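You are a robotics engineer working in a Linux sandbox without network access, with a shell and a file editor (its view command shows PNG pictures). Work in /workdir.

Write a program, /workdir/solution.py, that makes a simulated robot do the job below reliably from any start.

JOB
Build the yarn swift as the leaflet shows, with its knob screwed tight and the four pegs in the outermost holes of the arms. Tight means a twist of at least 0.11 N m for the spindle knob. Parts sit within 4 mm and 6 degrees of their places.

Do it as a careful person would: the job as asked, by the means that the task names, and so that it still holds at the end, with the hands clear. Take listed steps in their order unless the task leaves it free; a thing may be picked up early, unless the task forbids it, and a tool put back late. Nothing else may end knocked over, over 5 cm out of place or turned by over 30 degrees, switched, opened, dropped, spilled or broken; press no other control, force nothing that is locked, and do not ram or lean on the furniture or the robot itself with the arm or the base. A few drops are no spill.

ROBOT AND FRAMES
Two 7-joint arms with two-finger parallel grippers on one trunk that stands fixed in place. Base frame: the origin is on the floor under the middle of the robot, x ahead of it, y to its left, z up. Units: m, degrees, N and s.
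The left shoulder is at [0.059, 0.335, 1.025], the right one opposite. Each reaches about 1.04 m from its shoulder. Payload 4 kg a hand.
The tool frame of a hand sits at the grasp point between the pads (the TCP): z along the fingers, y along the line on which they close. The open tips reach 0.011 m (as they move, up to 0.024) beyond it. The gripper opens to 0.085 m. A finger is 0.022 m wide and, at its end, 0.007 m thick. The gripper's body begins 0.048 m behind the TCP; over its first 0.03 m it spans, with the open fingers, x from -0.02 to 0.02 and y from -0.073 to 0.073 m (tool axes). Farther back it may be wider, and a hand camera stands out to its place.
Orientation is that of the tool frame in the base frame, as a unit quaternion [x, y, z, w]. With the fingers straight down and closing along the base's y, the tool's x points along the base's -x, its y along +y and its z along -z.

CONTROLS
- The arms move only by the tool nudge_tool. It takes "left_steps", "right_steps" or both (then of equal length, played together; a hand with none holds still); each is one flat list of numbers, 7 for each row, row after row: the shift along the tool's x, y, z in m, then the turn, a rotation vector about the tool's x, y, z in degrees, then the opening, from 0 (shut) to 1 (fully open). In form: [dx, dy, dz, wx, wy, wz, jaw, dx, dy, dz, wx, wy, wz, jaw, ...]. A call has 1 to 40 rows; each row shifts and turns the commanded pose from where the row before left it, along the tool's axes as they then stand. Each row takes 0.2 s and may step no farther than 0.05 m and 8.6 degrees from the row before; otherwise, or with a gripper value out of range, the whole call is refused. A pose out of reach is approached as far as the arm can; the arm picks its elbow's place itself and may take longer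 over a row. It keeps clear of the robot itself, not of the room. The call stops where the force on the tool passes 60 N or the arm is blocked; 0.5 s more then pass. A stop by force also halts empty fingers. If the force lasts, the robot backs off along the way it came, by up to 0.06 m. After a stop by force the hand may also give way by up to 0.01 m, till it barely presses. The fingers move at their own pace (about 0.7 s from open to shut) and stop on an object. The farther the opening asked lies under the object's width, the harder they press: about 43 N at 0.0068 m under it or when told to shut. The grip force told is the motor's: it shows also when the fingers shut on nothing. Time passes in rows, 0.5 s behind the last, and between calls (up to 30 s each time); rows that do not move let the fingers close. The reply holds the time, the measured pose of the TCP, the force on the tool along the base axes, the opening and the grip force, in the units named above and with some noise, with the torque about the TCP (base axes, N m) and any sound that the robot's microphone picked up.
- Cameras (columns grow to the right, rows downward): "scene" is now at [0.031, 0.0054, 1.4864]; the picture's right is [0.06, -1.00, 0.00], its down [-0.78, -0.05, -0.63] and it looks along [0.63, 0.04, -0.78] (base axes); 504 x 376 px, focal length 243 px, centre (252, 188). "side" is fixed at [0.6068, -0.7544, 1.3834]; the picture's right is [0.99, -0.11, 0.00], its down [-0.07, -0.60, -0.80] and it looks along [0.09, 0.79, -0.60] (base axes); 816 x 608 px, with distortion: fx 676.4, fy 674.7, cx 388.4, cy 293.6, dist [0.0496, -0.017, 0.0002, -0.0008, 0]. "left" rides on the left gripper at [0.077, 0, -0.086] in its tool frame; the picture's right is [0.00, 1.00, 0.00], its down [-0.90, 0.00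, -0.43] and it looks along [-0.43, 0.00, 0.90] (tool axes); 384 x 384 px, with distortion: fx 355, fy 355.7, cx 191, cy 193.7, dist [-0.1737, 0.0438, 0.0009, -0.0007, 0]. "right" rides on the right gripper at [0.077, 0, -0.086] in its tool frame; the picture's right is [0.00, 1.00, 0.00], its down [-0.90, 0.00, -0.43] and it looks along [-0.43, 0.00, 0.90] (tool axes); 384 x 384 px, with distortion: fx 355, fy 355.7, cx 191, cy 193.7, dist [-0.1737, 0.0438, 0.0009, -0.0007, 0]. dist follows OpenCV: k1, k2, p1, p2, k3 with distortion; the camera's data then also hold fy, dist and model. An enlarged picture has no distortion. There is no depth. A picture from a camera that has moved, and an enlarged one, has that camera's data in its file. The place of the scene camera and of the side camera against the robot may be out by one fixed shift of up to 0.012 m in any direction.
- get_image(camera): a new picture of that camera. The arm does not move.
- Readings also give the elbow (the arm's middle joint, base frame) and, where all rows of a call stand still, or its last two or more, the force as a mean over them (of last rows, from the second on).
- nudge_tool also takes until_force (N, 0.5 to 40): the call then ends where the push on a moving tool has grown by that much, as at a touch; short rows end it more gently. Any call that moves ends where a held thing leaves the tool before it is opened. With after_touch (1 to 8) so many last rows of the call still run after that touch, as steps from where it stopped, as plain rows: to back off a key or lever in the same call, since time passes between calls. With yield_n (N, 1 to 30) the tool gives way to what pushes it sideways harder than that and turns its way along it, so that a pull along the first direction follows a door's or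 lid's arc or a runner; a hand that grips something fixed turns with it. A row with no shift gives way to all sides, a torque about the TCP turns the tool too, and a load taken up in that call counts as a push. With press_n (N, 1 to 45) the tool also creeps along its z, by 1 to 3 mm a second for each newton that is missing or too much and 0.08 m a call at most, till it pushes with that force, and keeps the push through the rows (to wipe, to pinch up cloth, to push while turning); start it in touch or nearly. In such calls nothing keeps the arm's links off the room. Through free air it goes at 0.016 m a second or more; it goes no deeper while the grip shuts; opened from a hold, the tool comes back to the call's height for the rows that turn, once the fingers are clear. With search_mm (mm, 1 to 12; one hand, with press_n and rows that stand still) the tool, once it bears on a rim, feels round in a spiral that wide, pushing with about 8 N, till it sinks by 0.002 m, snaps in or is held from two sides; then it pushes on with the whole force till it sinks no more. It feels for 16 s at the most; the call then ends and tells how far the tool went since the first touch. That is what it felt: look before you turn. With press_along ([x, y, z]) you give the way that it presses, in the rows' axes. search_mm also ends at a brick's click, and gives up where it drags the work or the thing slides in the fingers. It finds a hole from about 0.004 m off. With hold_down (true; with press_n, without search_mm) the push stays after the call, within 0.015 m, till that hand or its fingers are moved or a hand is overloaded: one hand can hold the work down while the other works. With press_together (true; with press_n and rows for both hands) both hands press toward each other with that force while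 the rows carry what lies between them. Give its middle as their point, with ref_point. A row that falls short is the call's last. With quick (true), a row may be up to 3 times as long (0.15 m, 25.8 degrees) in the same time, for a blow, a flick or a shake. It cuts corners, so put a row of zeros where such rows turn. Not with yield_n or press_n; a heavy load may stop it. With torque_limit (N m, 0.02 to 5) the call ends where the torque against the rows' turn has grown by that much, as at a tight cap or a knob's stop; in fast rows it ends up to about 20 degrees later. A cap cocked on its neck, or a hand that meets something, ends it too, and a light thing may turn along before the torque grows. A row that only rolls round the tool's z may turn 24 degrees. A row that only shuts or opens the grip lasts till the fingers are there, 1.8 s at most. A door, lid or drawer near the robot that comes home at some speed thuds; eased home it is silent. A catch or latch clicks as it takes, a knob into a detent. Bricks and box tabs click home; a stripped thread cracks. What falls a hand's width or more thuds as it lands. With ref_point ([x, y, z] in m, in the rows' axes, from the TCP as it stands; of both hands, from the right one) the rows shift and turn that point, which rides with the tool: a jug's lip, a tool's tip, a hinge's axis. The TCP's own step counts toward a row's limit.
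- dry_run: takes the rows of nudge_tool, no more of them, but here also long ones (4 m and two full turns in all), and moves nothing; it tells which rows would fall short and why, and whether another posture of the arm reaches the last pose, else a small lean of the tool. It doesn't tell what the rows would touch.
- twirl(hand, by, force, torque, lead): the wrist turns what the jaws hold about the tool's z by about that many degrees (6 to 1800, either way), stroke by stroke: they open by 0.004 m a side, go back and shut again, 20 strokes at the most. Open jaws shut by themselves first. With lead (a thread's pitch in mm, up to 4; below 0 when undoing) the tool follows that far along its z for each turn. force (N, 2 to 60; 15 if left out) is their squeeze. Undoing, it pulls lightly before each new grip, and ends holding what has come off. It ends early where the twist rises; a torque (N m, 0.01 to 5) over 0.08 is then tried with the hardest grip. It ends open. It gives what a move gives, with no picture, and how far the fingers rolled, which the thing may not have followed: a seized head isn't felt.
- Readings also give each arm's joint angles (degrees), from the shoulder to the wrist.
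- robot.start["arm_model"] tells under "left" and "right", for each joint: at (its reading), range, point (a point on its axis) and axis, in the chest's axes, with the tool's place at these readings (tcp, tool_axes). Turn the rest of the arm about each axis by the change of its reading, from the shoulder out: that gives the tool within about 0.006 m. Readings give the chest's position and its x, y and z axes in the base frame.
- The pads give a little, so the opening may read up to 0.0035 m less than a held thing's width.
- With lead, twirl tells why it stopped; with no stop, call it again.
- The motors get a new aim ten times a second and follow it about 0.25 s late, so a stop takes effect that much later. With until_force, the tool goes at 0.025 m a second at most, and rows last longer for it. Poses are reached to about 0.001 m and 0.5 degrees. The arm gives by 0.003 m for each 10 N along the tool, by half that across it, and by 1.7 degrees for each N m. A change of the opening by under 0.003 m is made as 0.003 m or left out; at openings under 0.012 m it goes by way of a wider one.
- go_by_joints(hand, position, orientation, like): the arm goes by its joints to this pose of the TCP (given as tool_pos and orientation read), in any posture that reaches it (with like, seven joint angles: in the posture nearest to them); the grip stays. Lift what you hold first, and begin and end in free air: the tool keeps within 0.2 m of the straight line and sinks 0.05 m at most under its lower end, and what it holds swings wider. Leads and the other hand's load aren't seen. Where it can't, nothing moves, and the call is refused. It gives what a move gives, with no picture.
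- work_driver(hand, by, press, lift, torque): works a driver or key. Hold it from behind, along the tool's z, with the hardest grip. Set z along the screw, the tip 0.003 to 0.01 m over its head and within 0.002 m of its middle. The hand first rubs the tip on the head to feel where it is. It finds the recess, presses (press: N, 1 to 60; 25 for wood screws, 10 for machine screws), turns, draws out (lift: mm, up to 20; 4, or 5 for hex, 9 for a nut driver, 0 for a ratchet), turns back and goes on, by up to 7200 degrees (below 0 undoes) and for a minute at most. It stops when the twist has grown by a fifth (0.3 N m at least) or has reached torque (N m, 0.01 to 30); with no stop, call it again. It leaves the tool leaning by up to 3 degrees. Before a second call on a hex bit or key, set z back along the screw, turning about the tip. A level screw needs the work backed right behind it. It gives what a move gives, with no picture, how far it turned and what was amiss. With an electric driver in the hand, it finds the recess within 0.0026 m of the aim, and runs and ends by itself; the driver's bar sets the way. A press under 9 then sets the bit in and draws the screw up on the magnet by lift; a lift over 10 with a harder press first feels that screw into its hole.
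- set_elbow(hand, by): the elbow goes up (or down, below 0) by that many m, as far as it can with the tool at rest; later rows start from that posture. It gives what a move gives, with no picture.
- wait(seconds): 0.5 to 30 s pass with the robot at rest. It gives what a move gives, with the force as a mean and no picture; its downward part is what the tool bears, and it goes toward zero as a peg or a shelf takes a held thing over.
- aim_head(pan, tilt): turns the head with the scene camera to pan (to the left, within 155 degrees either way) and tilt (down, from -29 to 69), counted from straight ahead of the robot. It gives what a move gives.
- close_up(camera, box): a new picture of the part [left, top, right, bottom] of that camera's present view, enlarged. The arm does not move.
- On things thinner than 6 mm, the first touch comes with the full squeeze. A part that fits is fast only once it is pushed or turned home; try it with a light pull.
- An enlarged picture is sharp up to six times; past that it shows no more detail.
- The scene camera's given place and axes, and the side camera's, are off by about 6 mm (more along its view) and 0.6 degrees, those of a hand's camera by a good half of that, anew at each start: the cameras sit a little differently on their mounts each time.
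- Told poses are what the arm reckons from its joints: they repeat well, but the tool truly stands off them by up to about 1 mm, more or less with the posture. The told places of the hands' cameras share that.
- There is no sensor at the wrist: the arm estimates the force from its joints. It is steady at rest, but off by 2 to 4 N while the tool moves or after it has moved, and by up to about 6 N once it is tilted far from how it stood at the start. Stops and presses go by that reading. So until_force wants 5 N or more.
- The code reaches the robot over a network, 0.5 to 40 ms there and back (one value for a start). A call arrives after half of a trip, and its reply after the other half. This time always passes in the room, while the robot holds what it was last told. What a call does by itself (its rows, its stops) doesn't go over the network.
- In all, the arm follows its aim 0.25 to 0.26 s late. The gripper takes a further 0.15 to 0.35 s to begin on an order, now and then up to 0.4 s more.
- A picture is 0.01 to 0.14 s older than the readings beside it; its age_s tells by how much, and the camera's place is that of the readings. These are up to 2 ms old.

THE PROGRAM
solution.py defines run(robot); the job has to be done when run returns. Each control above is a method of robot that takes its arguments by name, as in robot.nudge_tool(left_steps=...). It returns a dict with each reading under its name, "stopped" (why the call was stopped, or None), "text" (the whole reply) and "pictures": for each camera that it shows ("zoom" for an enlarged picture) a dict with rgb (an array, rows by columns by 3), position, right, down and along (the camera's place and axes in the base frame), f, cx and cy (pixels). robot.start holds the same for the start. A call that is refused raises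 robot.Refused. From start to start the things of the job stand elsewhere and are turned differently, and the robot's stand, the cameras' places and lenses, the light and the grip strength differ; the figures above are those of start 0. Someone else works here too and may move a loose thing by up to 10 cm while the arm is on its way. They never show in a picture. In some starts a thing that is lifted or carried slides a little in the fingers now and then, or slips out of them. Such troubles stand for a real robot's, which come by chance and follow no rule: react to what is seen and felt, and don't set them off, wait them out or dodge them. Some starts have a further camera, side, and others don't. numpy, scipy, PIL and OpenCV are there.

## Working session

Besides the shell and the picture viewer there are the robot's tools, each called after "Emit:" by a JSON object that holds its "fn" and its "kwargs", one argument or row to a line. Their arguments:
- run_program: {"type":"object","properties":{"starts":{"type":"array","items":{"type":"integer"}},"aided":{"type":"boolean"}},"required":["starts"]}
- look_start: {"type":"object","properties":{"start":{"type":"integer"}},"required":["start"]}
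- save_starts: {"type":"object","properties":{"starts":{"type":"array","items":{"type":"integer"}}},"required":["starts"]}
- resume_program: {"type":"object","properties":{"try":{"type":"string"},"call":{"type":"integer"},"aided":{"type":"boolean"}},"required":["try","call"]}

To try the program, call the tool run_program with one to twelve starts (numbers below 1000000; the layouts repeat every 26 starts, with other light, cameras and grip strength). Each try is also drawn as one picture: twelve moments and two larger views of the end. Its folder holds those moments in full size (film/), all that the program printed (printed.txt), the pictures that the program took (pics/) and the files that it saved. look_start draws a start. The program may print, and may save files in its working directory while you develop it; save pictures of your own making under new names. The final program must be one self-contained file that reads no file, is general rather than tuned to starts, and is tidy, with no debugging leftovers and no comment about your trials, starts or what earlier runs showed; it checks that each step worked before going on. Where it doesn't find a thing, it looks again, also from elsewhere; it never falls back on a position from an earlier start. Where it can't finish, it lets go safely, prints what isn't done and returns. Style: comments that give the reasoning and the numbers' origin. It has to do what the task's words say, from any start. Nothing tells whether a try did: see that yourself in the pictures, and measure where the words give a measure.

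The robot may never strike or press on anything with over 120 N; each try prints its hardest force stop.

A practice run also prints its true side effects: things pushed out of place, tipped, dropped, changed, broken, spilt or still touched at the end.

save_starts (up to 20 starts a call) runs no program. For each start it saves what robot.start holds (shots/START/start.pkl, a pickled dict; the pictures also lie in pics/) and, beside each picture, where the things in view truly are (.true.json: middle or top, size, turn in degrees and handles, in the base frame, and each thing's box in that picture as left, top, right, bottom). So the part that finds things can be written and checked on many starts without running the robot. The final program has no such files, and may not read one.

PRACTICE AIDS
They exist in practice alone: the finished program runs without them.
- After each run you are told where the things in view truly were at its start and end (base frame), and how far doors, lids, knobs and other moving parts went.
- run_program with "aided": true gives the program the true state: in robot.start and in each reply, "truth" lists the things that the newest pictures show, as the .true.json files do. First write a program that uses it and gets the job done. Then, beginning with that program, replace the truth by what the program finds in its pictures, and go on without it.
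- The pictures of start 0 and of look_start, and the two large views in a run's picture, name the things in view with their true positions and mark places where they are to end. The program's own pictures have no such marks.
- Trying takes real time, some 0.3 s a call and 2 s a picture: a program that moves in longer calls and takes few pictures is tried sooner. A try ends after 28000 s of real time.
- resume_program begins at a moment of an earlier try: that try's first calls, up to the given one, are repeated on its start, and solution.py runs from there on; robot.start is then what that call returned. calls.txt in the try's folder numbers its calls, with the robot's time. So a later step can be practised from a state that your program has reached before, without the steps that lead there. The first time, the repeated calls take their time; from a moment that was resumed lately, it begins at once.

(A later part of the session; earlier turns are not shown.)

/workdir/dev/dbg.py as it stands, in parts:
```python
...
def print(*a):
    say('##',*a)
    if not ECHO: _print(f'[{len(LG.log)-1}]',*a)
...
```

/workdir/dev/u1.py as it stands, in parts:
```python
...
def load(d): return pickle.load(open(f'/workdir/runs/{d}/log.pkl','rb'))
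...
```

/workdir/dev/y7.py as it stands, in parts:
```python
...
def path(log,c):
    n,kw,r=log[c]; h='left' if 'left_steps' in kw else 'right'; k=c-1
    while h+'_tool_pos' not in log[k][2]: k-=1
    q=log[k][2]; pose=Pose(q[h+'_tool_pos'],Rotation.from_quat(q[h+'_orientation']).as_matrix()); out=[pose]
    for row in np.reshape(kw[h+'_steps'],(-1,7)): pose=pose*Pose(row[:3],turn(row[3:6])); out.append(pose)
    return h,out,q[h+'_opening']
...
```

```bash
cd /workdir; cat src/c_hand.py
```

```text
# ------------------------------------------------------------------------------------ hands

ELBOW_UP = (0, 20, 0, 100, 0, 35, 0)    # joint angles that leave room to both sides of the working pose


class Hand:
    """One arm: its readings, its aim, its camera and what it holds.

    The arm rounds its aim to whole millimetres and half degrees, and rows to 0.1 mm and 0.1
    degrees. So the aim is kept track of here, row by row, and moves end on the millimetre grid.
    """

    def __init__(self, robot, name):
        self.robot, self.name = robot, name
        self.side = 1 if name == 'left' else -1
        chest = Pose(robot.start['chest position'], np.transpose(robot.start['chest axes']))
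        model = robot.start['arm_model'][name]
        shoulder, elbow, wrist = np.array(model['point'])[[1, 3, 5]]
        self.shoulder = chest.outer(shoulder)
        self.upper, self.lower = norm(elbow - shoulder), norm(wrist - elbow)
        self.wrist = -norm(model['tcp'] - wrist) * Z
        self.home = Pose([0.58, self.side * 0.4, TABLE + 0.29], tool_axes(0, 25))
        self.lens = robot.start['pictures'][name]
        self.mount, self.white, self.held, self.jaw = CAMERA, None, None, 1.0
        self.exact = False    # whether the aim is known exactly; a stop blurs it by about 0.1 degrees
        self.read(robot.start)

    def read(self, reply):
        """Takes in a reply. After a stop the arm's aim is the pose that it has reached."""
        def reading(key):
            return np.array(reply[f'{self.name}_{key}'])

        self.pose = Pose(reading('tool_pos'), Rotation.from_quat(reading('orientation')).as_matrix())
        self.opening, self.joints = float(reading('opening')), reading('joint angles')
        self.stopped = reply.get('stopped')
        self.aim = self.pose
        if self.held and self.opening < self.held.girth - 0.004:
            self.held = None
            raise Trouble('it slipped out of the fingers')

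    def call(self, control, **arguments):
        try:
            return getattr(self.robot, control)(**arguments)
        except self.robot.Refused as refusal:
            raise Trouble(f'{control} was refused: {refusal}') from None

    def swing(self, goal, like):
        """Goes to a pose by the joints, which also sets the aim exactly. If the arm won't, rows still do."""
        goal = Pose(goal.p.round(3), goal.R)
        try:
            reply = self.call('go_by_joints', hand=self.name, position=goal.p.tolist(),
                              orientation=Rotation.from_matrix(goal.R).as_quat().tolist(),
                              like=[float(angle) for angle in like])
        except Trouble:
            return
        self.read(reply)
        if self.stopped:
            raise Trouble(self.stopped)
        self.aim, self.exact = goal, True

    def rows(self, way, step, most_turn):
        """The rows that lead through some poses, each with the aim after it."""
        rows, aim = [], self.aim
        for goal in way:
            begin, goal = aim, Pose(goal.p.round(3), goal.R)
            angle = norm(turn_vector(begin.R.T @ goal.R))
            count = int(max(norm(goal.p - begin.p) / step, angle / most_turn)) + 1
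            for i in range(count):
                change = aim.inverse() * blend(begin, goal, (i + 1) / count)
                shift, roll = change.p.round(4), turn_vector(change.R).round(1)
                aim = aim * Pose(shift, turn(roll))
                rows.append(([*shift, *roll, self.jaw], aim))
        return rows

    def steps(self, rows):
        return {f'{self.name}_steps': [float(value) for row, _ in rows for value in row]}

    def move(self, *way, step=0.035, **options):
        """Goes through some poses and comes to rest. With options, tells whether nothing stopped it."""
        rows, begin = self.rows([*way, way[-1], way[-1]], step, 7), self.aim.p
        for first in range(0, len(rows), 40):
            batch = rows[first:first + 40]
            self.exact, exact = False, self.exact
            self.read(self.call('nudge_tool', **self.steps(batch), **options))
            if self.stopped and options:
                return False
            if self.stopped:
                raise Trouble(self.stopped)
            miss = self.pose.inverse() * batch[-1][1]
            if norm(miss.p) > 0.008 or norm(turn_vector(miss.R)) > 4:
                raise FellShort(f'the {self.name} hand fell short of its aim')
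            self.aim = batch[-1][1]
            self.exact = exact and norm(self.aim.p - begin) < 0.1    # 0.3 degrees of doubt make 0.5 mm
        return True

    def feel(self, goal, step=0.004):
        """Moves till it is there or touches something. The force reading is out by up to 4 N."""
        return self.move(goal, step=step, until_force=6)

    def search(self):
        """Feels round under a light push till what is held sinks, and follows it till it bears again."""
        self.exact = False
        self.read(self.call('nudge_tool', **self.steps([([0] * 7, self.aim)] * 2), press_n=4, search_mm=2,
                            press_along=(-Z @ self.pose.R).tolist()))

    def rise(self, by):
        self.move(self.aim.shifted(by * Z), step=0.02)

    def back_out(self):
        """Lifts a part off the swift slowly: an arm that rocks back with a jerk throws its pegs out."""
        self.move(self.aim.shifted(0.02 * Z), step=0.002)

    def grip(self, opening):
        self.jaw = min(opening / WIDEST, 1.0)
        aim = self.aim
        self.read(self.call('nudge_tool', **self.steps([([0] * 6 + [self.jaw], aim)])))
        if self.stopped:
            self.exact = False
        else:
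            self.aim = aim

    def clamp(self, girth, opening=0.0):
        self.grip(opening)
        if abs(self.opening - girth) > 0.003:
            raise Trouble('the fingers did not close on it')

    def let_go(self, girth):
        self.held = None
        self.grip(girth + LET_GO)
        self.rise(0.05)

    def twirl(self, **options):
        self.held, self.exact = None, False
        self.read(self.call('twirl', hand=self.name, **options))
        self.jaw = min(self.opening / WIDEST, 1.0)

    def stretch(self, tool):
        """The share of the arm's length that the air just over a pose takes; infinite if it is out of reach.
        The wrist bends by 117 degrees at most, and the elbow's 145 keep it 0.25 m from the shoulder."""
        span = tool.outer(self.wrist) + 0.04 * Z - self.shoulder
        share = norm(span) / (self.upper + self.lower)
        if share > 0.98 or norm(span[:2]) < 0.27:
            return np.inf
        sag = np.arccos((span @ span + self.lower ** 2 - self.upper ** 2) / (2 * norm(span) * self.lower))
        forearm = np.cos(sag) * unit(span) + np.sin(sag) * unit(np.cross(span, np.cross(span, Z)))
        return share if forearm @ tool.R[:, 2] > np.cos(np.radians(112)) else np.inf

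    def strain(self, tool):
        """How awkward a pose is: 0 when easy, infinite when it won't do. The wrist rolls by 175 degrees, part
        of which the arm's own turn uses up. With one finger much lower than the other, the hand cannot come
        straight down on a part. Within 0.18 m of the other hand's home, it would meet that hand."""
        azimuth, slope = abs(bearing(np.cross(Z, tool.R[:, 1]))), abs(tool.R[2, 1])
        across = -min(self.side * tool.p[1], self.side * tool.outer(self.wrist)[1])
        if azimuth > 100 or slope > 0.55 or across > abs(self.home.p[1]) - 0.18:
            return np.inf
        return 30 * max(self.stretch(tool) - 0.9, 0) + azimuth / 90 + 12 * slope

    def can_reach(self, *way):
        reply = self.call('dry_run', **self.steps(self.rows(way, 1.0, 120)))
        return 'every row is in reach' in reply['text']

    def picture(self, box):
        picture = self.call('close_up', camera=self.name, box=[int(v) for v in box])['pictures']['zoom']
        return View(picture, self.pose, self.mount, self.opening, self.held)

    def look(self, points=None, margin=0.012):
        """A view of everything, or enlarged round some points. Past six times it gains nothing."""
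        full = len(self.lens['rgb'])
        if points is None:
            return self.picture([0, 0, full, full])
        q = (self.pose * self.mount).inner(points).reshape(-1, 3)
        flat = (q[:, :2] / q[:, 2:].clip(0.01)).clip(-0.7, 0.7)
        pixels = self.lens['f'] * flat * (1 + self.lens['dist'][0] * norm(flat)[:, None] ** 2)
        pixels = (pixels + [self.lens['cx'], self.lens['cy']]).clip(0, full)
        size = np.ptp(pixels, axis=0).max() + 2 * margin * self.lens['f'] / q[:, 2].mean()
        size = int(np.clip(size, full / 6, full))
        left, top = ((pixels.min(0) + pixels.max(0) - size) / 2).clip(0, full - size).astype(int)
        return self.picture([left, top, left + size, top + size])

    def calibrate(self):
        """Finds the camera's true place on the hand from the pads at two openings."""
        self.mount, views = CAMERA, []
        for opening in (0.05, 0.02):
            self.grip(opening)
            views.append(self.picture(np.array([1, 2, 5, 6]) * len(self.lens['rgb']) / 6))
        self.grip(WIDEST)
        self.mount, support = fit_mount(views)
        return support > 0.7

    def check_hold(self, *earlier, insist=True):
        """Measures how the held part lies in the fingers. The pads leave it free only to slide
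        between them and to turn about the line on which they close. Returns the view."""
        def fitted(views, slack, pitch):
            return fit_part(views, self.held, np.array([2, 0.3, 2]) * slack / 1000,
                            [0.3, pitch * slack, 0.3], pivot=0 * Z, held=True)

        view = self.look(self.pose.outer(self.held.points), 0.008)
        pitch = 1.5 if self.held.kind is WASHER else 4    # a washer's pitch hardly shows from above
        best = Part(self.held.kind, self.held.pose, 0.0)
        for views, slack in (([view, *earlier], 1), ([view], 1), ([view], 3)):
            if (held := fitted(views, slack, pitch)).trust > best.trust + 0.1:
                best = held
            if best.trust > 0.6:
                break
        # From its side, a peg's pitch is measured up to 3 degrees wrong, enough to wedge it in its hole.
        # Unless it has clearly turned, it is taken to lie as it was gripped.
        axis = self.held.pose.R[:, 2]
        side_on = best.kind is PEG and abs(axis @ CAMERA.R[:, 2]) < 0.7
        if side_on and norm(turn_vector(between(axis, best.pose.R[:, 2]))) < 4.5:
            if (held := fitted([view], 1, 0.01)).trust > best.trust - 0.15:
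                best = held
        # In front of wood of its own colour, a foot shows only about half of its edges.
        if best.trust > (0.45 if insist else 0.6):
            self.held = best
        elif insist:
            raise Trouble('it does not lie in the fingers as it should')
        return view
```

```bash
cd /workdir; head -c 1500 runs/072_start115/calls.txt; echo; grep -n "search_mm" runs/072_start115/calls.txt | cut -c1-260; ls runs/072_start115; cat dev/dbg.py; cat dev/x11.py
```

```text
1 7.3 s go_by_joints
2 14.8 s go_by_joints
3 16.5 s nudge_tool
4 17.9 s nudge_tool
5 17.9 s close_up
6 19.2 s nudge_tool
7 19.3 s close_up
8 21.0 s nudge_tool
9 23.1 s nudge_tool
10 24.4 s nudge_tool
11 24.4 s close_up
12 25.6 s nudge_tool
13 25.6 s close_up
14 27.4 s nudge_tool
15 30.0 s nudge_tool
16 31.3 s nudge_tool
17 31.4 s close_up
18 32.7 s nudge_tool
19 32.7 s close_up
20 34.3 s nudge_tool
21 36.1 s nudge_tool
22 37.5 s nudge_tool
23 37.5 s close_up
24 38.8 s nudge_tool
25 38.9 s close_up
26 40.6 s nudge_tool
27 41.9 s nudge_tool
28 42.6 s go_by_joints
29 45.2 s nudge_tool
30 45.9 s nudge_tool
31 45.9 s close_up
32 46.4 s close_up
33 46.8 s close_up
34 47.4 s close_up
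35 49.5 s nudge_tool
36 50.3 s go_by_joints
37 53.6 s nudge_tool
38 54.4 s nudge_tool
39 54.4 s close_up
40 54.9 s close_up
41 57.0 s nudge_tool
42 57.8 s go_by_joints
43 61.3 s nudge_tool
44 62.5 s nudge_tool
45 63.3 s go_by_joints
46 66.8 s nudge_tool
47 67.5 s nudge_tool
48 67.6 s close_up
49 70.1 s nudge_tool
50 70.8 s go_by_joints
51 74.1 s nudge_tool
52 74.9 s nudge_tool
53 74.9 s close_up
54 77.4 s nudge_tool
55 78.1 s go_by_joints
56 82.3 s nudge_tool
57 83.0 s nudge_tool
58 83.0 s close_up
59 83.6 s close_up
60 84.0 s close_up
61 86.6 s nudge_tool
62 87.3 s go_by_joints
63 91.7 s nudge_tool
64 91.7 s dry_run
65 92.9 s nudge_tool
66 93.6 s go_by_joints
67 97.8 s nudge_tool
68 97.8 s close_up
69 98.9 s nudge_tool
70 99.7 s go_by_joints
71 101.8 s nudge_tool
72 101.9 s close_up
73 102.1 s dry_run

calls.txt
film
film.png
pics
printed.txt
solution.py


# ---- development only
import pickle as _pk, time as _time, traceback as _tb, os as _os
np.set_printoptions(precision=2,suppress=True,linewidth=170)
REPLAY=None; UPTO=0; STOP_AT_TROUBLE=False
class Logger:
    def __init__(s,robot,old=None,upto=0):
        s.robot=robot; s.Refused=getattr(robot,'Refused',ValueError); s.old=old; s.upto=upto
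        s.start=old[0][2] if old else robot.start; s.log=[('start',{},s.start)]; s.truth=[]; s.clock=0; s.last=s.start
    def __getattr__(s,name):
        def call(**kw):
            n=len(s.log)
            if s.old and n<=s.upto:
                if n>=len(s.old): raise SystemExit('log ended')
                if s.old[n][0]!=name:
                    if name=='dry_run': return {'text':'every row is in reach'}
                    while s.old[n][0]=='dry_run': s.log.append(s.old[n]); n+=1
                    if s.old[n][0]!=name: raise SystemExit(f'replay differs at {n}: {name} for {s.old[n][0]}')
                packed=s.old[n][2]; r=dict(packed)
                if r.get('pictures'): r['pictures']={k:dict(v,rgb=cv2.imdecode(v['rgb'],1)) for k,v in r['pictures'].items()}
            else:
                r=getattr(s.robot,name)(**kw); packed=dict(r)
                if r.get('pictures'): packed['pictures']={k:dict(v,rgb=cv2.imencode('.png',v['rgb'])[1]) for k,v in r['pictures'].items()}
            s.log.append((name,kw,packed)); s.clock=r.get('clock',s.clock)
            if 'left_force' in r: s.last=r
            if r.get('pictures') and 'truth' in r: t=r['truth']; s.truth=t['things'] if isinstance(t,dict) else t
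            if r.get('stopped'): say('   stop:',r['stopped'][:70])
            if name=='dry_run' and 'every row' not in r['text']: say('   dry:',r['text'][:110])
            for k in r:
                if 'sound' in k or 'heard' in k: say('   SOUND',r[k]); _print(f'[{len(s.log)-1}] sound',r[k])
            return r
        return call
LG=None; DETAIL=[]
def say(*a):
    t=' '.join(str(x) for x in a); DETAIL.append(f'[{len(LG.log)-1} {LG.clock:.0f}s] {t}')
    if ECHO: _print(DETAIL[-1])
ECHO=False; _print=print
def print(*a):
    say('##',*a)
    if not ECHO: _print(f'[{len(LG.log)-1}]',*a)
_NAMES={FOOT:'spindle foot',CROSS:'cross foot',ARM:'swift arm',SPACER:'spindle spacer',WASHER:'nylon washer',KNOB:'spindle knob',PEG:'yarn peg',Tip:'spindle foot'}
def versus(part,pose=None):
    pose=pose or part.pose; k=part.kind; ts=[t for t in LG.truth if t['name']==_NAMES[k]]; o=f"{getattr(k,'name','tip')} {np.round(pose.p*1000,1)} tilt {Part(k,pose).tilt:.1f} q {part.trust:.2f}"
    if isinstance(k,Bar): o+=f' yaw {Part(k,pose).yaw:.1f}'
    if ts:
        off=Z*{FOOT:-.037,PEG:.00725,Tip:.049}.get(k,0); t=min(ts,key=lambda t:norm(t['centre']+off-pose.p))
        o+=f" | err {np.round((pose.p-t['centre']-off)*1000,1)} tilt {t['tilt']}"+(f" yaw {t['yaw']}" if isinstance(k,Bar) else '')
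    return o
def after(cls,name,fn):
    f=getattr(cls,name)
    def g(*a,**k):
        r=f(*a,**k); fn(r,*a,**k); return r
    setattr(cls,name,g)
after(Hand,'check_hold',lambda r,h,*e,**k:say('  hold',versus(h.held,h.pose*h.held.pose),'in hand',h.held.pose.p*1000))
after(Hand,'feel',lambda r,h,g,**k:say('  feel',r,(h.pose.p-g.p.round(3))*1000,'F',LG.last[h.name+'_force']))
after(Hand,'calibrate',lambda r,h:say('  mount',r,(h.mount.p-CAMERA.p)*1000))
after(Hand,'twirl',lambda r,h,**k:say('  twirl',LG.last.get('fingers rolled'),h.pose.p*1000,h.opening))
after(Builder,'inspect',lambda r,*a:say('  inspect',versus(r)))
after(Builder,'sight_target',lambda r,*a:say('  target',versus(r[0])))
after(Builder,'plan',lambda r,b,p,*a:(r or p.trust<1 and not a[1]) and say('  plan',versus(p),r and (r[0].name,round(float(bearing(np.cross(Z,r[1].R[:,1])))),round(float(np.degrees(np.arcsin(r[1].R[2,0])))),round(r[3],3),'->',round(float(bearing(np.cross(Z,r[2].R[:,1])))),round(float(np.degrees(np.arcsin(r[2].R[2,0])))))))
after(Builder,'put_down',lambda r,*a,**k:say('  put down',versus(r)))
after(Builder,'confirm',lambda r,b,k,s:say('== confirm',k.name,r))
after(Hand,'search',lambda r,h:say('  search',LG.last.get('the '+h.name+' tool went since the first touch')))
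after(Builder,'follow_swift',lambda r,b:say('  swift',*[versus(p) for p in b.table.built if p.kind in(FOOT,ARM) and not p.flipped]))
after(Table,'take_stock',lambda r,b,*s:say('  stock',' '.join(f"{p.kind.name[:3]}{'v'*int(p.flipped)}{p.pose.p[0]*1000:.0f},{p.pose.p[1]*1000:.0f}"+(f"/{p.tilt:.0f}" if p.tilt>1 else '')+(f"({p.trust:.2f})" if p.trust<.75 else '') for p in b.loose)))
_run=run
def run(robot):
    global LG
    LG=Logger(robot,_pk.load(open(REPLAY,'rb')) if REPLAY else None,UPTO)
    try: _run(LG)
    except Exception: _print(_tb.format_exc()[-400:])
    finally:
        if robot is not None:
            _pk.dump(LG.log,open('log.pkl','wb')); open('detail.txt','w').write('\n'.join(DETAIL)+'\n')
        _print('calls',len(LG.log),'clock',LG.clock,'cpu %.0f'%_time.process_time())
# snapshots of the state at each step, for resuming
_KINDS={k.name:k for k in (*KIT,RACK,UNSEEN)}; STATES=[]; RESUME=None
def _freeze(b):
    f=lambda ps:[(p.kind.name,p.pose.p,p.pose.R,p.trust) for p in ps]
    return dict(lists={n:f(getattr(b.table,n)) for n in('loose','built','fixtures')},bare=b.table.bare.copy(),hands=[(h.mount.p,h.mount.R,h.white,h.jaw) for h in b.hands])
_persist=Builder.persist; _count=[0]
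def persist(b,name,step):
    k=_count[0]; _count[0]+=1
    if RESUME:
        run_,first=RESUME[:2]
        if k==0:
            st=_pk.load(open(f'/workdir/runs/{run_}/states.pkl','rb'))[RESUME[-1]][2]; b._st=st
            for h,(p,R,w,j) in zip(b.hands,st['hands']): h.mount,h.white,h.jaw=Pose(p,R),w,j
            for n,ps in st['lists'].items(): setattr(b.table,n,[Part(_KINDS[k_],Pose(p,R),t) for k_,p,R,t in ps])
            b.table.bare=st['bare']
        if k<first: return None
    c=len(LG.log)-1
    while LG.log[c][0] in('close_up','dry_run'): c-=1
    STATES.append((name,c,_freeze(b))); say('>>>> step',k,name,'resume at',c)
    if LG.robot is not None: _pk.dump(STATES,open('states.pkl','wb'))
    return _persist(b,name,step)
Builder.persist=persist
_Linit=Logger.__init__
def _init(s,robot,old=None,upto=0):
    _Linit(s,robot,old,upto)
    if RESUME and not old:
        st=dict(_pk.load(open(f'/workdir/runs/{RESUME[0]}/log.pkl','rb'))[0][2]); st.update({k:v for k,v in robot.start.items() if k!='pictures'})
        s.start=s.last=st; s.log=[('start',{},st)]
Logger.__init__=_init
after(Builder,'turn_arms',lambda r,b,a:say('  turned arms',round(a,1)))
_fp=fit_part
def fit_part(views,part,shift,tilt,*a,**k):
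    r=_fp(views,part,shift,tilt,*a,**k)
    if part.kind is ARM and np.ndim(tilt) and list(tilt)==[0.05,2,0.7]: say('  rocked %.1f mm q %.2f'%(155*(r.pose.R[2,0]-part.pose.R[2,0]),r.trust))
    return r

def _lined(r,b,h,seat,mouth):
    k=h.held.kind
    if k is PEG:
        h.look(mouth); ts=[t for t in LG.truth if t['name']=='yarn peg']; ar=[t for t in LG.truth if t['name']=='swift arm']
        if ts and ar:
            t=min(ts,key=lambda t:norm(t['centre']-(h.pose*h.held.pose).p))
            holes=[np.array(a['centre'])+.155*heading(a['yaw']+q) for a in ar for q in(0,90,180,270)]
            ho=min(holes,key=lambda q:norm(q-mouth)); say('  lined: true peg - hole',(t['centre']-ho-.054*Z)*1000,'tilt',t['tilt'],'| mouth err',(mouth-ho-.009*Z)*1000)
after(Builder,'line_up',_lined)
after(Builder,'slide_swift',lambda r,b,a:say('  slid swift',a*1000))
_lg=Hand.let_go
def let_go(h,w):
    if h.held and h.held.kind is PEG:
        h.look(h.pose.p); ts=[t for t in LG.truth if t['name']=='yarn peg']
        if ts: t=min(ts,key=lambda t:norm(t['centre']-h.pose.p)); say('  release at',t['centre'],t['tilt'])
    return _lg(h,w)
Hand.let_go=let_go
after(Builder,"push",lambda r,b,p:say("  push",r,versus(p)))

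_Li=Logger.__init__
def _i2(s,robot,old=None,upto=0):
    _Li(s,robot,old,upto); st=dict(_pk.load(open('/workdir/runs/054_start70/log.pkl','rb'))[0][2]); st.update({k:v for k,v in robot.start.items() if k!='pictures'})
    s.start=s.last=st; s.log=[('start',{},st)]
Logger.__init__=_i2
def build(b):
    t=b.table; LG.get_image(camera='scene'); T=lambda n:[x for x in LG.truth if x['name']==n]
    _print([(x['name'],x['centre'],x['yaw'],x['tilt']) for x in LG.truth if x['name'] in('yarn peg','swift arm','swift leaflet')])
    hub=np.array([*HUB,0.752])
    t.built=[Part(FOOT,Pose(hub,turn(YAW*Z)))]+[Part(k,Pose(hub+min(z,0.084)*Z,turn((a+YAW)*Z)@turn(180*f*X))) for k,f,a,z in STACK]
    t.move_swift(0*Z,wrap(T('swift arm')[0]['yaw']-t.arms[0].yaw,180),LOWER_ARM)
    for hole in itertools.product(t.arms,(1,-1)):
        if any(norm(peg_seat(*hole).p-p['centre'])<0.02 for p in T('yarn peg')): t.built.append(Part(PEG,peg_seat(*hole)))
    t.fixtures=[Part(RACK,Pose([0.7,RACKY,TABLE+BOARD+RACK.half[2]]))]
    b.persist('first look',lambda _:b.get_ready()); b.set_pegs()
Builder.build=build
HUB,YAW,RACKY=(0.633,-0.030),-89,-0.255
```

```bash
cd /workdir; ls runs/072_start115/pics | head -6; ls runs/072_start115/pics | tail -3; python3 - <<'EOF'
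import re
L=[l.split() for l in open('/workdir/runs/072_start115/calls.txt')]
prev=0;out=[]
for l in L:
    t=float(l[1]); n=l[3]
    if 95<int(l[0])<700: out.append(f"{l[0]}{n[0]}"+(f"({t-prev:.0f})" if t-prev>4.5 else ''))
    prev=t
print(' '.join(out))
EOF
cat runs/072_start115/pics/$(ls runs/072_start115/pics | grep json | tail -1)
```

```text
000_left.json
000_left.png
000_right.json
000_right.png
000_scene.json
000_scene.png
998_zoom.png
999_zoom.json
999_zoom.png
96n 97g 98n 99c 100c 101n(5) 102n 103g 104n 105n 106c 107c 108c 109c 110d 111n 112g 113n 114c 115n 116g 117n 118c 119d 120n 121n 122n 123c 124n 125n 126c 127n(6) 128n 129g 130n 131c 132c 133n 134c 135c 136n 137n 138n 139c 140n 141c 142n(11) 143c 144n(18) 145c 146n(17) 147c 148n(17) 149c 150n(17) 151n 152d 153n 154g 155n(5) 156c 157n 158n 159n 160n 161n 162g 163n 164n(5) 165n 166g 167n 168n 169c 170c 171c 172n 173g 174n 175n 176c 177n 178c 179n 180g 181n 182c 183c 184n(5) 185n 186g 187n 188n 189c 190c 191c 192d 193n 194g 195n(5) 196c 197n 198g 199n 200c 201d 202n 203n 204n 205c 206n 207n 208c 209n(5) 210n 211g 212n 213c 214c 215n 216c 217c 218d 219n(5) 220c 221n 222n 223n 224n 225n 226g 227n 228n(5) 229n 230c 231c 232c 233n 234g 235n 236n 237g 238n 239n 240c 241n 242g 243n 244c 245n 246g 247n 248c 249c 250n(5) 251n 252g 253n 254n 255c 256c 257c 258d 259n 260g 261n(5) 262c 263n 264g 265n 266c 267d 268n 269n 270n 271c 272n 273n 274c 275n(5) 276n 277g 278n 279c 280c 281n 282c 283c 284d 285n(5) 286c 287n 288n 289n 290n 291n 292g 293n 294n(5) 295n 296c 297c 298c 299n 300g 301n 302n 303g 304n 305n 306c 307n 308g 309n 310c 311n 312g 313n 314c 315c 316n(5) 317n 318g 319n 320n 321c 322c 323c 324d 325n 326g 327n(5) 328c 329n 330g 331n 332c 333d 334n 335n 336n 337c 338n 339n 340c 341n(5) 342n 343g 344n 345c 346c 347n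 348c 349c 350n 351n 352n 353c 354n 355n 356n 357n 358c 359n 360n 361n 362n 363c 364n 365n 366n 367n 368c 369n(6) 370c 371n(13) 372c 373n(17) 374c 375n 376n 377n 378g 379n 380n 381g 382n(5) 383c 384n 385g 386n 387c 388c 389n 390n 391c 392c 393d 394n 395g 396n 397c 398n 399g 400n 401c 402d 403n 404n 405n 406c 407n 408n 409c 410n(5) 411n 412g 413n 414c 415c 416n 417c 418c 419n 420n 421n 422c 423n 424c 425n(23) 426c 427n 428n 429n 430g 431n 432c 433n 434c 435c 436n 437n 438c 439c 440c 441d 442n 443g 444n 445c 446n 447g 448n 449c 450d 451n 452n 453n 454c 455n 456n 457c 458n(6) 459n 460g 461n 462c 463c 464n 465c 466c 467n 468n 469n 470c 471n 472c 473n 474n 475n 476c 477n 478c 479c 480n(5) 481n 482g 483n 484n 485c 486c 487c 488d 489n 490g 491n 492c 493n 494g 495n 496c 497d 498n 499n 500n 501c 502n 503n 504c 505n(6) 506n 507g 508n 509c 510c 511n 512c 513c 514n 515n 516n 517c 518n 519c 520n 521c 522n(17) 523c 524n(17) 525c 526n(17) 527c 528n(17) 529n 530d 531n 532g 533n 534c 535n 536n 537n 538n 539n 540g 541n 542n 543n 544c 545c 546n 547g 548n 549n 550c 551n 552c 553n 554g 555n 556c 557c 558n 559n 560c 561c 562d 563n 564g 565n 566c 567n 568g 569n 570c 571d 572n 573n 574n 575c 576n 577n 578c 579n 580n 581g 582n 583c 584c 585n 586c 587c 588n 589n 590n 591c 592n 593n 594n 595n 596c 597n 598n 599n 600n 601c 602n 603n 604n 605n 606c 607n 608n 609n 610n 611c 612n 613n 614n 615n 616n 617n 618g 619n 620n 621g 622n 623n 624g 625n 626n 627g 628n 629n 630g 631n 632n 633g 634n 635n 636g 637n 638n 639g 640n 641n 642g 643n 644n 645g 646n 647n 648g 649n 650n 651g 652n 653n 654g 655n 656n 657g 658n 659n 660g 661n 662n 663g 664n 665n 666g 667n 668n 669g 670n 671n 672g 673n 674n 675g 676n 677n 678g 679n 680n 681g 682n 683n 684g 685n 686n 687g 688n 689n 690g 691n 692n 693g 694n 695n 696g 697n 698n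 699g
{"position": [0.5824, 0.5218, 1.1399], "right": [-0.0006, -1.0, 0.001], "down": [-1.0, 0.0007, 0.0075], "along": [-0.0075, -0.001, -1.0], "f": 1371.6, "cx": -6.8, "cy": 630.9, "age_s": 0.054}
```

```bash
cd /workdir; sed -n 1,411p src/e_handler.py
```

```text
# --------------------------------------------------------------------------------- handling

def grips(kind, leans, aheads, toes, cost=0):
    """Tool poses in a part's frame, each with its cost, earlier entries preferred. They are given by the
    lean of the fingers against the part's axis, how far its middle is ahead of the TCP, and how far the
    fingertips stay over its underside."""
    found = []
    for (i, lean), (j, ahead), (k, toe) in itertools.product(*map(enumerate, (leans, aheads, toes))):
        axes = tool_axes(0, lean)
        height = toe - kind.half[2] - lowest(Pose(0 * Z, axes), finger_boxes(kind.width)[::3])
        found.append((cost + 0.5 * i + 0.5 * j + 1.5 * k, Pose([-ahead, 0, height], axes)))
    return found


def grips_all_round(kind, depths):
    """The same from every side of a short turned part, with its middle so deep between the fingers.
    One that has rolled up against something has only its two ends free."""
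    sides = [tool_axes(0, lean) for lean in range(-165, 181, 15)]
    ends = [turn(roll * X) @ tool_axes(0, 90) for roll in (90, -90) if kind is not WASHER]
    return [(3 + 1.5 * k, Pose((depth - reach(kind.width)) * axes[:, 2], axes))
            for axes in sides + ends for k, depth in enumerate(depths)]


# With a lean near 25 the camera looks straight down on the part's hole, and the spindle can rise
# in front of the gripper's body. Bars are held as near to their lap as the crossing bar allows,
# since 0.5 N m turns them between the pads.
UPRIGHT_GRIPS = {FOOT: grips(FOOT, (25, 15, 33), (0.055,), (0.008,)),
                 CROSS: grips(CROSS, (22, 14), (0.043, 0.06), (0.004, 0.012)),
                 ARM: grips(ARM, (22, 14), (0.04, 0.055), (0.003, 0.008)),
                 SPACER: grips(SPACER, (30, 22, 38), (0.006,), (0.012,)),
                 WASHER: grips(WASHER, (30, 20, 12), (0.005,), (-0.003, 0.001)),
                 KNOB: grips(KNOB, (22, 30, 10, 40), (0.006,), (0.008,)),
                 PEG: grips(PEG, (22, 28, 34), (0.006,), (0.043,))}
# On a part that has fallen over, the hand leans by 50 degrees, which just keeps the wrist off the table.
RAISING_GRIPS = {SPACER: grips(SPACER, (-40,), (-0.012,), (0.004,), cost=3),
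                 WASHER: grips(WASHER, (-25,), (-0.005,), (-0.003,), cost=3),
                 KNOB: grips(KNOB, (-40,), (-0.012,), (0.003,), cost=3),
                 PEG: grips(PEG, (-40,), (-0.0175,), (0.035, 0.02), cost=3)}
# Such a grip hides the spindle from the camera, so a part is first stood up; but a peg cannot stand.
GRIPS = {**UPRIGHT_GRIPS, PEG: UPRIGHT_GRIPS[PEG] + RAISING_GRIPS[PEG]}
# Grips that only serve to bring a part out into the open, or to lay it another way.
MOVING_GRIPS = {FOOT: grips(FOOT, (20, 5), (0.09, -0.06, 0.122), (0.008,), cost=3),
                CROSS: grips(CROSS, (20, 5), (0.0, -0.05, 0.1, -0.1, 0.122), (0.004, 0.012), cost=3),
                ARM: grips(ARM, (20, 5), (0.0, -0.05, 0.11, -0.11, 0.145, 0.162), (0.003, 0.008), cost=3),
                SPACER: grips_all_round(SPACER, (0.009, 0.004)),
                WASHER: grips_all_round(WASHER, (0.008, 0.002))
                + grips(WASHER, (40,), (0.0,), (0.001,), cost=3),
                KNOB: grips_all_round(KNOB, (0.008, 0.004)),
                PEG: grips(PEG, (90, 70, 110, 125), (0.02,), (0.02, 0.045), cost=6)
                + grips(PEG, (-90, -70, -110, -125), (-0.02,), (0.02, 0.045), cost=6)}
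ALL_GRIPS = {kind: UPRIGHT_GRIPS[kind] + RAISING_GRIPS.get(kind, []) + MOVING_GRIPS[kind] for kind in KIT}
# For turning a built-in arm, between the knob and the outermost peg.
STEERING_GRIPS = grips(ARM, (10, 22, 0), (0.08, -0.08, 0.095, -0.095), (0.003,))
# For sliding the swift by the end of a foot, between two arms.
SLIDING_GRIPS = grips(FOOT, (25, 35, 12), (0.115,), (0.006,))
# For turning the knob: the fingers upright, their tips 8 mm over its underside.
TWISTING_GRIPS = grips(KNOB, (0,), (0.0,), (0.008,))
STUCK = 0.04    # a part as near as this to its seat has got stuck on its way there


def symmetries(part):
    """A part's pose in all turns about its own axis that the fingers can use, one with its y axis level."""
    axis, pose = part.pose.R[:, 2], part.pose
    if isinstance(part.kind, Round):
        tilt = np.degrees(np.arccos(axis[2].clip(-1, 1)))
        pose = Pose(pose.p, turn(bearing(axis + 1e-6 * X) * Z) @ turn(tilt * Y))
    step = 15 if isinstance(part.kind, Round) else 180
    return [pose * Pose(0 * Z, turn(angle * Z)) for angle in range(0, 360, step)]


def takings(part, choices, hands, things):
    """Those grips that a hand can reach and has room for, as (cost, hand, tool pose, opening). The wider
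    the fingers can open and the more room they leave, the better."""
    near = things[norm(things - part.pose.p) < 0.3]
    floor = min(part.points[:, 2].min(), TABLE + BOARD)
    poses = [pose * Pose(0 * Z, turn(180 * part.flipped * X)) for pose in symmetries(part)]
    found = []
    for (cost, grip), pose, hand in itertools.product(choices, poses, hands):
        tool, girth = pose * grip, Part(part.kind, grip.inverse()).girth
        if hand.strain(tool) < np.inf and lowest(tool, gripper_boxes(girth)) > floor + 0.0005:
            rooms = {opening: clearance(tool, gripper_boxes(girth, opening), near)
                     for opening in girth + np.array([0.02, 0.013, 0.007])}
            costs = [(3 * max(1 - room / 0.008, 0) + 0.6 * narrow, opening)
                     for narrow, (opening, room) in enumerate(rooms.items()) if room > 0.001]
            if costs:
                found.append((cost + hand.strain(tool) + min(costs)[0], hand, tool, min(costs)[1]))
    return found


def placings(held, seat):
    """The tool poses that put a held part on its seat."""
    pose = held.pose
    if isinstance(held.kind, Round):    # its other two axes are taken to be square to the tool's
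        axis = pose.R[:, 2]
        ahead = unit(np.cross(Y if held.girth == held.kind.width else X, axis))
        pose = Pose(pose.p, np.column_stack([ahead, np.cross(axis, ahead), axis]))
    return [turned * pose.inverse() for turned in symmetries(Part(held.kind, seat))]


def best_placing(hand, held, seat, things):
    """The easiest of them that leaves the hand room to let go, if any. The last 4 mm a part may drop.
    On a peg, the fingers had better close along its seat's y axis, or they hide the arm from the camera."""
    def cost(tool):
        return hand.strain(tool) + 1.5 * (held.kind is PEG) * abs(tool.R[:, 1] @ seat.R[:, 0])

    gripper = gripper_boxes(held.girth, held.girth + LET_GO)
    for tool in sorted(placings(held, seat), key=cost):
        over = tool.shifted(0.004 * Z)
        if (cost(tool) < np.inf and lowest(over, gripper) > TABLE
                and clearance(over, gripper, things) > 0.0005):
            return tool
    return None


def approach(hand, seat):
    """The one of them that the hand is turned to."""
    return max(placings(hand.held, seat), key=lambda tool: np.trace(tool.R.T @ hand.aim.R))


class Handler:
    """Finds loose parts, picks them up and puts them down."""

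    def __init__(self, robot):
        self.hands = [Hand(robot, 'left'), Hand(robot, 'right')]
        self.table = Table()
        self.errands = 0    # how often a hand has set out for a part since one last got hold of it
        self.remedies = itertools.cycle([self.move_neighbour, self.push, self.slide_away])

    def get_ready(self):
        for hand in self.hands:
            hand.swing(Pose([0.62, hand.side * 0.3, TABLE + 0.26], tool_axes(0, 25)), ELBOW_UP)
        for hand in self.hands:
            for aside in (0, -0.15, 0.1):    # another background helps where the pads don't stand out
                hand.move(hand.home.shifted(aside * hand.side * Y))
                if hand.calibrate():
                    break
        self.map_table()
        self.table.note_rack()

    def map_table(self, aside=0 * Z):
        """Four views from above take in the table's whole width."""
        self.table.forget_ground()
        self.survey([np.array([0.64, y, 0]) + aside for y in (0.38, 0.12, -0.1, -0.36)])

    def travel(self, hand, goal, goes=12):
        """Up, across and down again, 15 mm clear of everything but no higher: a part that slips out
        should not fall far. Where something is in the way down, the hand stays over it."""
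        def clear(tool, margin):
            bodies = [(tool, gripper)] + ([(tool * hand.held.pose, load)] if hand.held else [])
            return all(min(clearance(*body, things), lowest(*body) - TABLE) > margin for body in bodies)

        def level_way(height):
            a, b = (Pose([*pose.p[:2], height], pose.R) for pose in (hand.aim, goal))
            count = int(norm(a.p - b.p) / 0.02 + norm(turn_vector(a.R.T @ b.R)) / 8) + 2
            return [blend(a, b, share) for share in np.linspace(0, 1, count)]

        things = self.table.obstacles()
        gripper = gripper_boxes(hand.opening)
        if hand.held:
            kind = hand.held.kind
            load = np.array([[-kind.half - kind.tenon * Z, kind.half]])
        while not clear(goal, 0.008):
            goal = goal.shifted(0.005 * Z)
        try:
            # What could roll off the table stays low for as long as the way is free.
            if hand.held and isinstance(kind, Round) and goal.p[2] > hand.aim.p[2] + 0.03:
                free = list(itertools.takewhile(lambda tool: clear(tool, 0.015), level_way(hand.aim.p[2])))
                if len(free) > 3:
                    hand.move(free[-2], step=0.02)
            low, high = sorted((hand.aim, goal), key=lambda pose: pose.p[2])
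            least = high.p[2]    # or, far out, as high as the arm can go there
            while least > low.p[2] and hand.stretch(Pose([*low.p[:2], least], low.R)) == np.inf:
                least = max(least - 0.01, low.p[2])
            for height in least + np.arange(0, 0.2, 0.01):
                a, *_, b = way = level_way(height)
                if all(clear(tool, 0.015) for tool in way):
                    break
            if not hand.exact:
                hand.move(a)
                hand.swing(a, hand.joints)
            # A pause at each corner, as the arm follows 0.25 s late. Parts are carried at 0.1 m/s.
            hand.move(a, a, b, b, goal, step=0.02 if hand.held else 0.035)
        except FellShort:    # the arm works its way round a joint's end a little at a time
            if not goes:
                raise
            if goes == 4 and not hand.held and hand.aim.p[2] > TABLE + 0.2:    # or starts afresh
                hand.swing(hand.home, ELBOW_UP)
            self.travel(hand, goal, goes - 1)
        # A steep lean can flip the wrist over, which leaves it little room to roll. High up, it is put right.
        if hand.joints[5] < 0 and not hand.held and hand.aim.p[2] > hand.home.p[2] - 0.005:
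            hand.swing(hand.aim, ELBOW_UP)

    def make_way(self, hand=None):
        """Gets the other hands out of this one's way."""
        for other in self.hands:
            if other is not hand and norm(other.aim.p - other.home.p) > 0.01:
                self.travel(other, other.home)

    def hand_for(self, spot):
        hand = self.hands[0] if spot[1] > MIDDLE[1] + 0.07 else self.hands[1]
        self.make_way(hand)
        return hand

    def overlook(self, spot):
        """Looks straight down on a spot from 0.4 m, which takes in 0.24 m all round."""
        hand = self.hand_for(spot)
        self.travel(hand, Pose([np.clip(spot[0] - 0.034, 0.55, 0.68), spot[1], TABLE + 0.29], hand.home.R))
        hand.grip(WIDEST)
        return hand, hand.look()

    def survey(self, spots, sought=None):
        for spot in spots:
            hand, view = self.overlook(spot)
            self.table.take_stock(view, hand.look, sought)
            hand.white = view.white

    def locate(self, kind, flipped, choice):
        """A loose part of the given kind, freshly seen from above. Near ones come first, so that the
        hand, which leans back, has nothing behind it."""
        def known(trust):
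            parts = sorted((part for part in self.table.loose if part.kind is kind and part.trust > trust
                            and (part.flipped == flipped or part.on_edge)), key=lambda part: part.pose.p[0])
            return parts and parts[choice % len(parts)]

        for x, ys in ((0, ()), (0.72, (0.36, 0.12, -0.1, -0.33)), (0.58, (-0.5, -0.22, 0.02, 0.25, 0.52))):
            self.survey([(x, y) for y in ys], kind)
            part = known(0.5) or known(0)
            for _ in range(3):
                if not part:
                    break
                # From right above, a bar looks the same either way up. So it is looked at from its side,
                # and if another one comes first after that, that one gets a look of its own.
                spot, across = part.pose.p, part.pose.R[:, 1] * isinstance(kind, Bar)
                self.survey([spot + 0.09 * across * np.sign((MIDDLE - 0.1 * X - spot) @ across)], kind)
                if (part := known(0.5)) and norm(part.pose.p - spot) < 0.02:
                    return part
        if part := known(0.2):    # it has shown from elsewhere, if not from right above
            return part
        if self.table.arms:    # it may have rolled under one
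            self.turn_arms(45)
        raise Lost('it is nowhere to be seen')

    def plan(self, part, seat, takings, things):
        """The best of the takings after which the part can be put on its seat: the hand, its poses for taking
        and for placing the part, and its opening."""
        near, options = things[norm(things - seat.p) < 0.3], []
        for cost, hand, tool, opening in takings:
            if place := best_placing(hand, Part(part.kind, tool.inverse() * part.pose), seat, near):
                options.append((cost + hand.strain(place), hand, tool, place, opening))
        for _, hand, tool, place, opening in sorted(options, key=lambda option: option[0])[:30]:
            self.make_way(hand)
            if hand.can_reach(tool.shifted(0.08 * Z), tool, tool.shifted(0.08 * Z),
                              place.shifted(0.04 * Z), place):
                return hand, tool, place, opening
        return None

    def descend(self, hand, tool):
        """Lowers the empty fingers to a pose. The force reading alone may stop them once, but what they
        meet twice counts as in the way; if that is at the very end, as on the edge of a board, they may
        still get at the part."""
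        if hand.feel(tool):
            return
        hand.rise(0.003)
        if hand.feel(tool):
            return
        self.table.felt += [Part(UNSEEN, hand.pose * Pose([0, s * (hand.opening + UNSEEN.width) / 2,
                                                           reach(hand.opening)])) for s in (1, -1)]
        if hand.pose.p[2] - tool.p[2] > BOARD:
            raise Trouble('the fingers met something on their way down')
        hand.rise(0.001)

    def straddle(self, part, seat, choices, things=None):
        """Brings open fingers round a part. Returns the hand, the part as last seen and the hand's pose at
        the seat, or None if no grip fits among the things.

        Someone may move the part while the hand is on its way. So it is looked at from the side, from
        just above, and once more between the open fingers, and has to be found in the same place.
        """
        def look():
            view = hand.look(part.points)
            view.screens = screens
            return view

        def look_again(*earlier):
            view = look()
            if not earlier and np.mean(view.hidden(part.points)) > 0.5:    # the grip will tell
                return part
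            found = refit([view, *earlier], part, [0.003, 0.003, 0.005]) if earlier else part
            again = fit_part([view], found, [0.002, 0.002, 0.0005], 0.5)
            if again.trust < 0.5 or norm(again.pose.p - found.pose.p) > 0.003:
                raise Trouble('it is no longer where it was')
            return found.levelled()

        def above(by):
            """Straight over the grip, with the fingertips that far over the part."""
            return tool.shifted((part.points[:, 2].max() + by - lowest(tool, finger_boxes(0.03))) * Z)

        things = self.table.obstacles(but=[part]) if things is None else things
        screens = [other for other in self.table.built if other.pose.p[2] > part.pose.p[2] + 0.005]
        if not (plan := self.plan(part, seat, takings(part, choices, self.hands, things), things)):
            return None
        hand, tool, *_ = plan
        side = unit(tool.R[:, 1] * (X + Y))
        self.travel(hand, above(0.04).shifted(0.04 * side * np.sign((hand.shoulder - tool.p) @ side)))
        first = look()
        self.travel(hand, above(0.02))
        found = look_again(first)
        if part in self.table.loose:
            part.pose = found.pose
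        part = found
        if not (plan := self.plan(part, seat, takings(part, choices, [hand], things), things)):
            return None
        _, tool, place, opening = plan
        hand.grip(opening)
        self.travel(hand, above(0.02))
        self.descend(hand, tool)
        look_again()
        return hand, part, place

    def pick(self, part, seat, choices):
        """Takes a loose part and carries it over its seat. Returns the hand, or None if no grip fits."""
        if not (ready := self.straddle(part, seat, choices)):
            return None
        hand, found, place = ready
        held = hand.pose.inverse() * found.pose
        held = Part(part.kind, held.shifted(-held.p[1] * Y))    # the pads will centre it
        hand.clamp(held.girth)
        hand.held, self.errands = held, 0
        self.table.loose.remove(part)
        if norm(part.pose.p - seat.p) < STUCK:
            hand.back_out()
        hand.rise(0.04)
        hand.check_hold()
        self.travel(hand, place.shifted(0.03 * Z))
        return hand

    def put_down(self, hand, seat):
        """Sets the part that a hand holds over its seat on the table, and lets go."""
        hand.check_hold(insist=False)
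        tool = approach(hand, seat)
        hand.move(tool.shifted(0.015 * Z))
        hand.feel(tool.shifted(-0.001 * Z), step=0.003)
        part = Part(hand.held.kind, hand.pose * hand.held.pose).levelled()
        self.table.loose.append(part)
        hand.let_go(hand.held.girth)
        return part

    def free_seats(self, part):
        """Poses in the open, 60 mm apart, where a part can rest with room for the fingers. Near ones and
        the handier ways of lying come first."""
        kind, upright = part.kind, turn(180 * part.flipped * X)
        lying = [turn(yaw * Z) @ turn(-90 * Y) for yaw in (0, 45, -45, 90, -90)]    # the top toward the robot
        rests = {PEG: [*lying, upright], KNOB: [upright, *lying, part.pose.R], SPACER: [upright, *lying],
                 WASHER: [upright, part.pose.R]}.get(kind, [upright, turn(90 * Z) @ upright])
        seats = []
        for rank, axes in enumerate(rests):
            body = kind.body @ axes.T
            corner = abs(body).max(0) * (X + Y) + [0.015, 0.015, 0]
            spots = self.table.free_spots(lattice(-corner, corner, 0.01), 0.1, but=[part])
            for arm in self.table.arms:    # the arms have to stay free to turn
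                spots = spots[norm((spots - arm.pose.p)[:, :2]) > SWEEP + 0.01]
            while len(spots):
                seats.append((norm(spots[0] - part.pose.p) + 0.04 * rank,
                              Pose(spots[0] - body[:, 2].min() * Z, axes)))
                spots = spots[norm(spots - spots[0]) > 0.06]
        return [seat for _, seat in sorted(seats, key=lambda option: option[0])]

    def asides(self, part):
        """The free seats for a loose part. A bar is long for them, and may also just be shifted."""
        shifts = self.table.ways_out(part) if isinstance(part.kind, Bar) else []
        return [part.pose.shifted(shift) for shift in shifts] + self.free_seats(part)

    def stopover(self, part, seat):
        """A free seat that some grip can take a part to: best one from which it can go on to its own,
        else one from which it can be stood up, else one that at least has it out in the open."""
        kind, things = part.kind, self.table.obstacles(but=[part])
        if not (here := takings(part, ALL_GRIPS[kind], self.hands, things)):
            return None
        seats = self.asides(part)
        for choices, aside in itertools.product((GRIPS[kind], RAISING_GRIPS.get(kind, [])), seats):
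            moved = Part(kind, aside)
            if ((onward := takings(moved, choices, self.hands, things))
                    and self.plan(part, aside, here, things) and self.plan(moved, seat, onward, things)):
                return aside
        return next((aside for aside in sorted(seats, key=lambda aside: norm(aside.p - MIDDLE))
                     if norm(aside.p - part.pose.p) > 0.05 and self.plan(part, aside, here, things)), None)

    def set_aside(self, part, aside):
        """Moves a loose part to a free seat, and returns it as it lies then."""
        hand = self.pick(part, aside, ALL_GRIPS[part.kind])
        return self.put_down(hand, aside) if hand else part

    def fetch(self, part, seat):
        """Brings a part over its seat, by way of a free spot if no one grip will do."""
        kind = part.kind
        self.errands += 1
        if self.errands % 4 == 0:    # after three in vain, something has to change
            self.make_room(part)
            self.table.felt = []    # nor need what was felt earlier still be there
            raise Trouble('the fingers cannot get hold of it')
        for _ in range(4):
            if hand := self.pick(part, seat, GRIPS[kind]):
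                return hand
            if not (aside := self.stopover(part, seat)):
                self.make_room(part)
                raise Trouble('the fingers had no room to grip it')
            part = self.set_aside(part, aside)
        raise Trouble('it cannot be brought to its place')
```

```bash
cd /workdir; cat > dev/m.py <<'EOF'
import sys,cv2,json,numpy as np,glob
run=sys.argv[1]; ims=[]
for n in sys.argv[2:]:
    f=glob.glob(f'/workdir/runs/{run}/pics/{int(n):03d}_*.png')
    if not f: continue
    im=cv2.resize(cv2.imread(f[0]),(384,384)); j=json.load(open(f[0][:-3]+'json'))
    cv2.putText(im,f"{n} {j['position']}",(4,16),0,0.5,(0,255,255),1); ims.append(im)
while len(ims)%4: ims.append(np.zeros_like(ims[0]))
cv2.imwrite('/tmp/m.png',np.vstack([np.hstack(ims[i:i+4]) for i in range(0,len(ims),4)]))
EOF
python3 dev/m.py 072_start115 504 509 510 512 513 517 519 521 523 527 534 544
```

```text
(no output)
```

View /tmp/m.png

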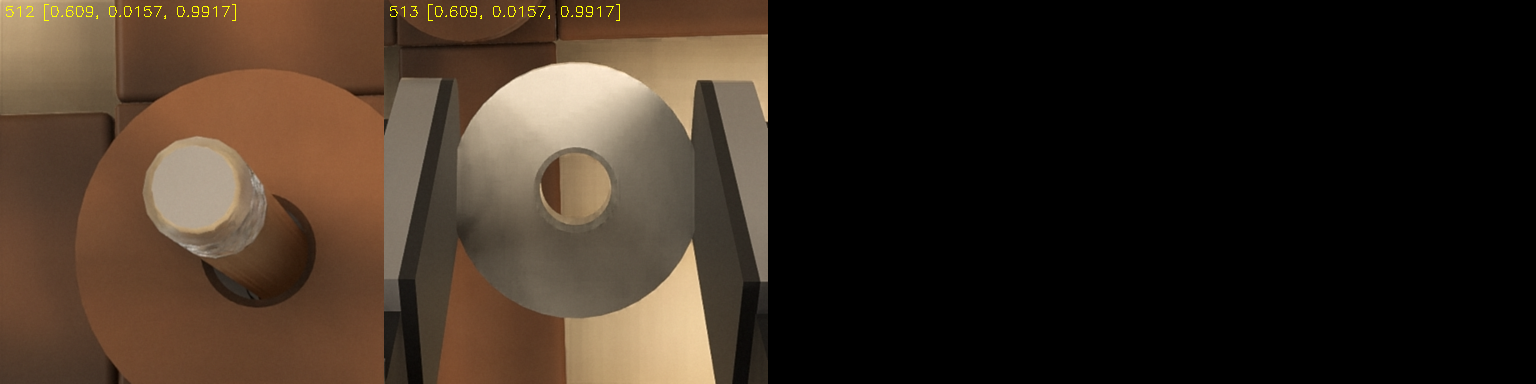

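```bash
cd /workdir; python3 - <<'EOF'
import glob,os
P=sorted(int(os.path.basename(f).split('_')[0]) for f in glob.glob('runs/072_start115/pics/*zoom.png'))
L=[l.split() for l in open('runs/072_start115/calls.txt')]
C=[int(l[0]) for l in L if l[3]=='close_up']
print(len(P),len(C)); print(P[:30]); print(C[:30]); print([(p,c) for p,c in zip(P,C)][100:200])
EOF
```

```text
253 253
[7, 9, 14, 16, 21, 24, 28, 31, 38, 39, 40, 41, 47, 48, 59, 65, 71, 72, 73, 83, 88, 95, 98, 103, 116, 121, 122, 129, 130, 131]
[5, 7, 11, 13, 17, 19, 23, 25, 31, 32, 33, 34, 39, 40, 48, 53, 58, 59, 60, 68, 72, 77, 80, 84, 95, 99, 100, 106, 107, 108]
[(392, 348), (393, 349), (397, 353), (402, 358), (408, 363), (413, 368), (415, 370), (418, 372), (420, 374), (430, 383), (434, 387), (435, 388), (438, 391), (439, 392), (444, 397), (448, 401), (453, 406), (456, 409), (462, 414), (463, 415), (465, 417), (466, 418), (470, 422), (472, 424), (475, 426), (481, 432), (483, 434), (484, 435), (487, 438), (488, 439), (489, 440), (494, 445), (498, 449), (503, 454), (506, 457), (512, 462), (513, 463), (515, 465), (516, 466), (520, 470), (522, 472), (526, 476), (528, 478), (529, 479), (535, 485), (536, 486), (537, 487), (543, 492), (547, 496), (552, 501), (555, 504), (560, 509), (561, 510), (563, 512), (564, 513), (568, 517), (570, 519), (572, 521), (575, 523), (577, 525), (579, 527), (587, 534), (597, 544), (598, 545), (603, 550), (605, 552), (609, 556), (610, 557), (613, 560), (614, 561), (620, 566), (624, 570), (629, 575), (632, 578), (637, 583), (638, 584), (640, 586), (641, 587), (645, 591), (650, 596), (655, 601), (661, 606), (666, 611), (797, 739), (798, 740), (801, 743), (803, 745), (807, 749), (808, 750), (811, 753), (812, 754), (817, 759), (818, 760), (826, 768), (831, 773), (836, 778), (841, 783), (847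, 788), (848, 789), (856, 797)]
```

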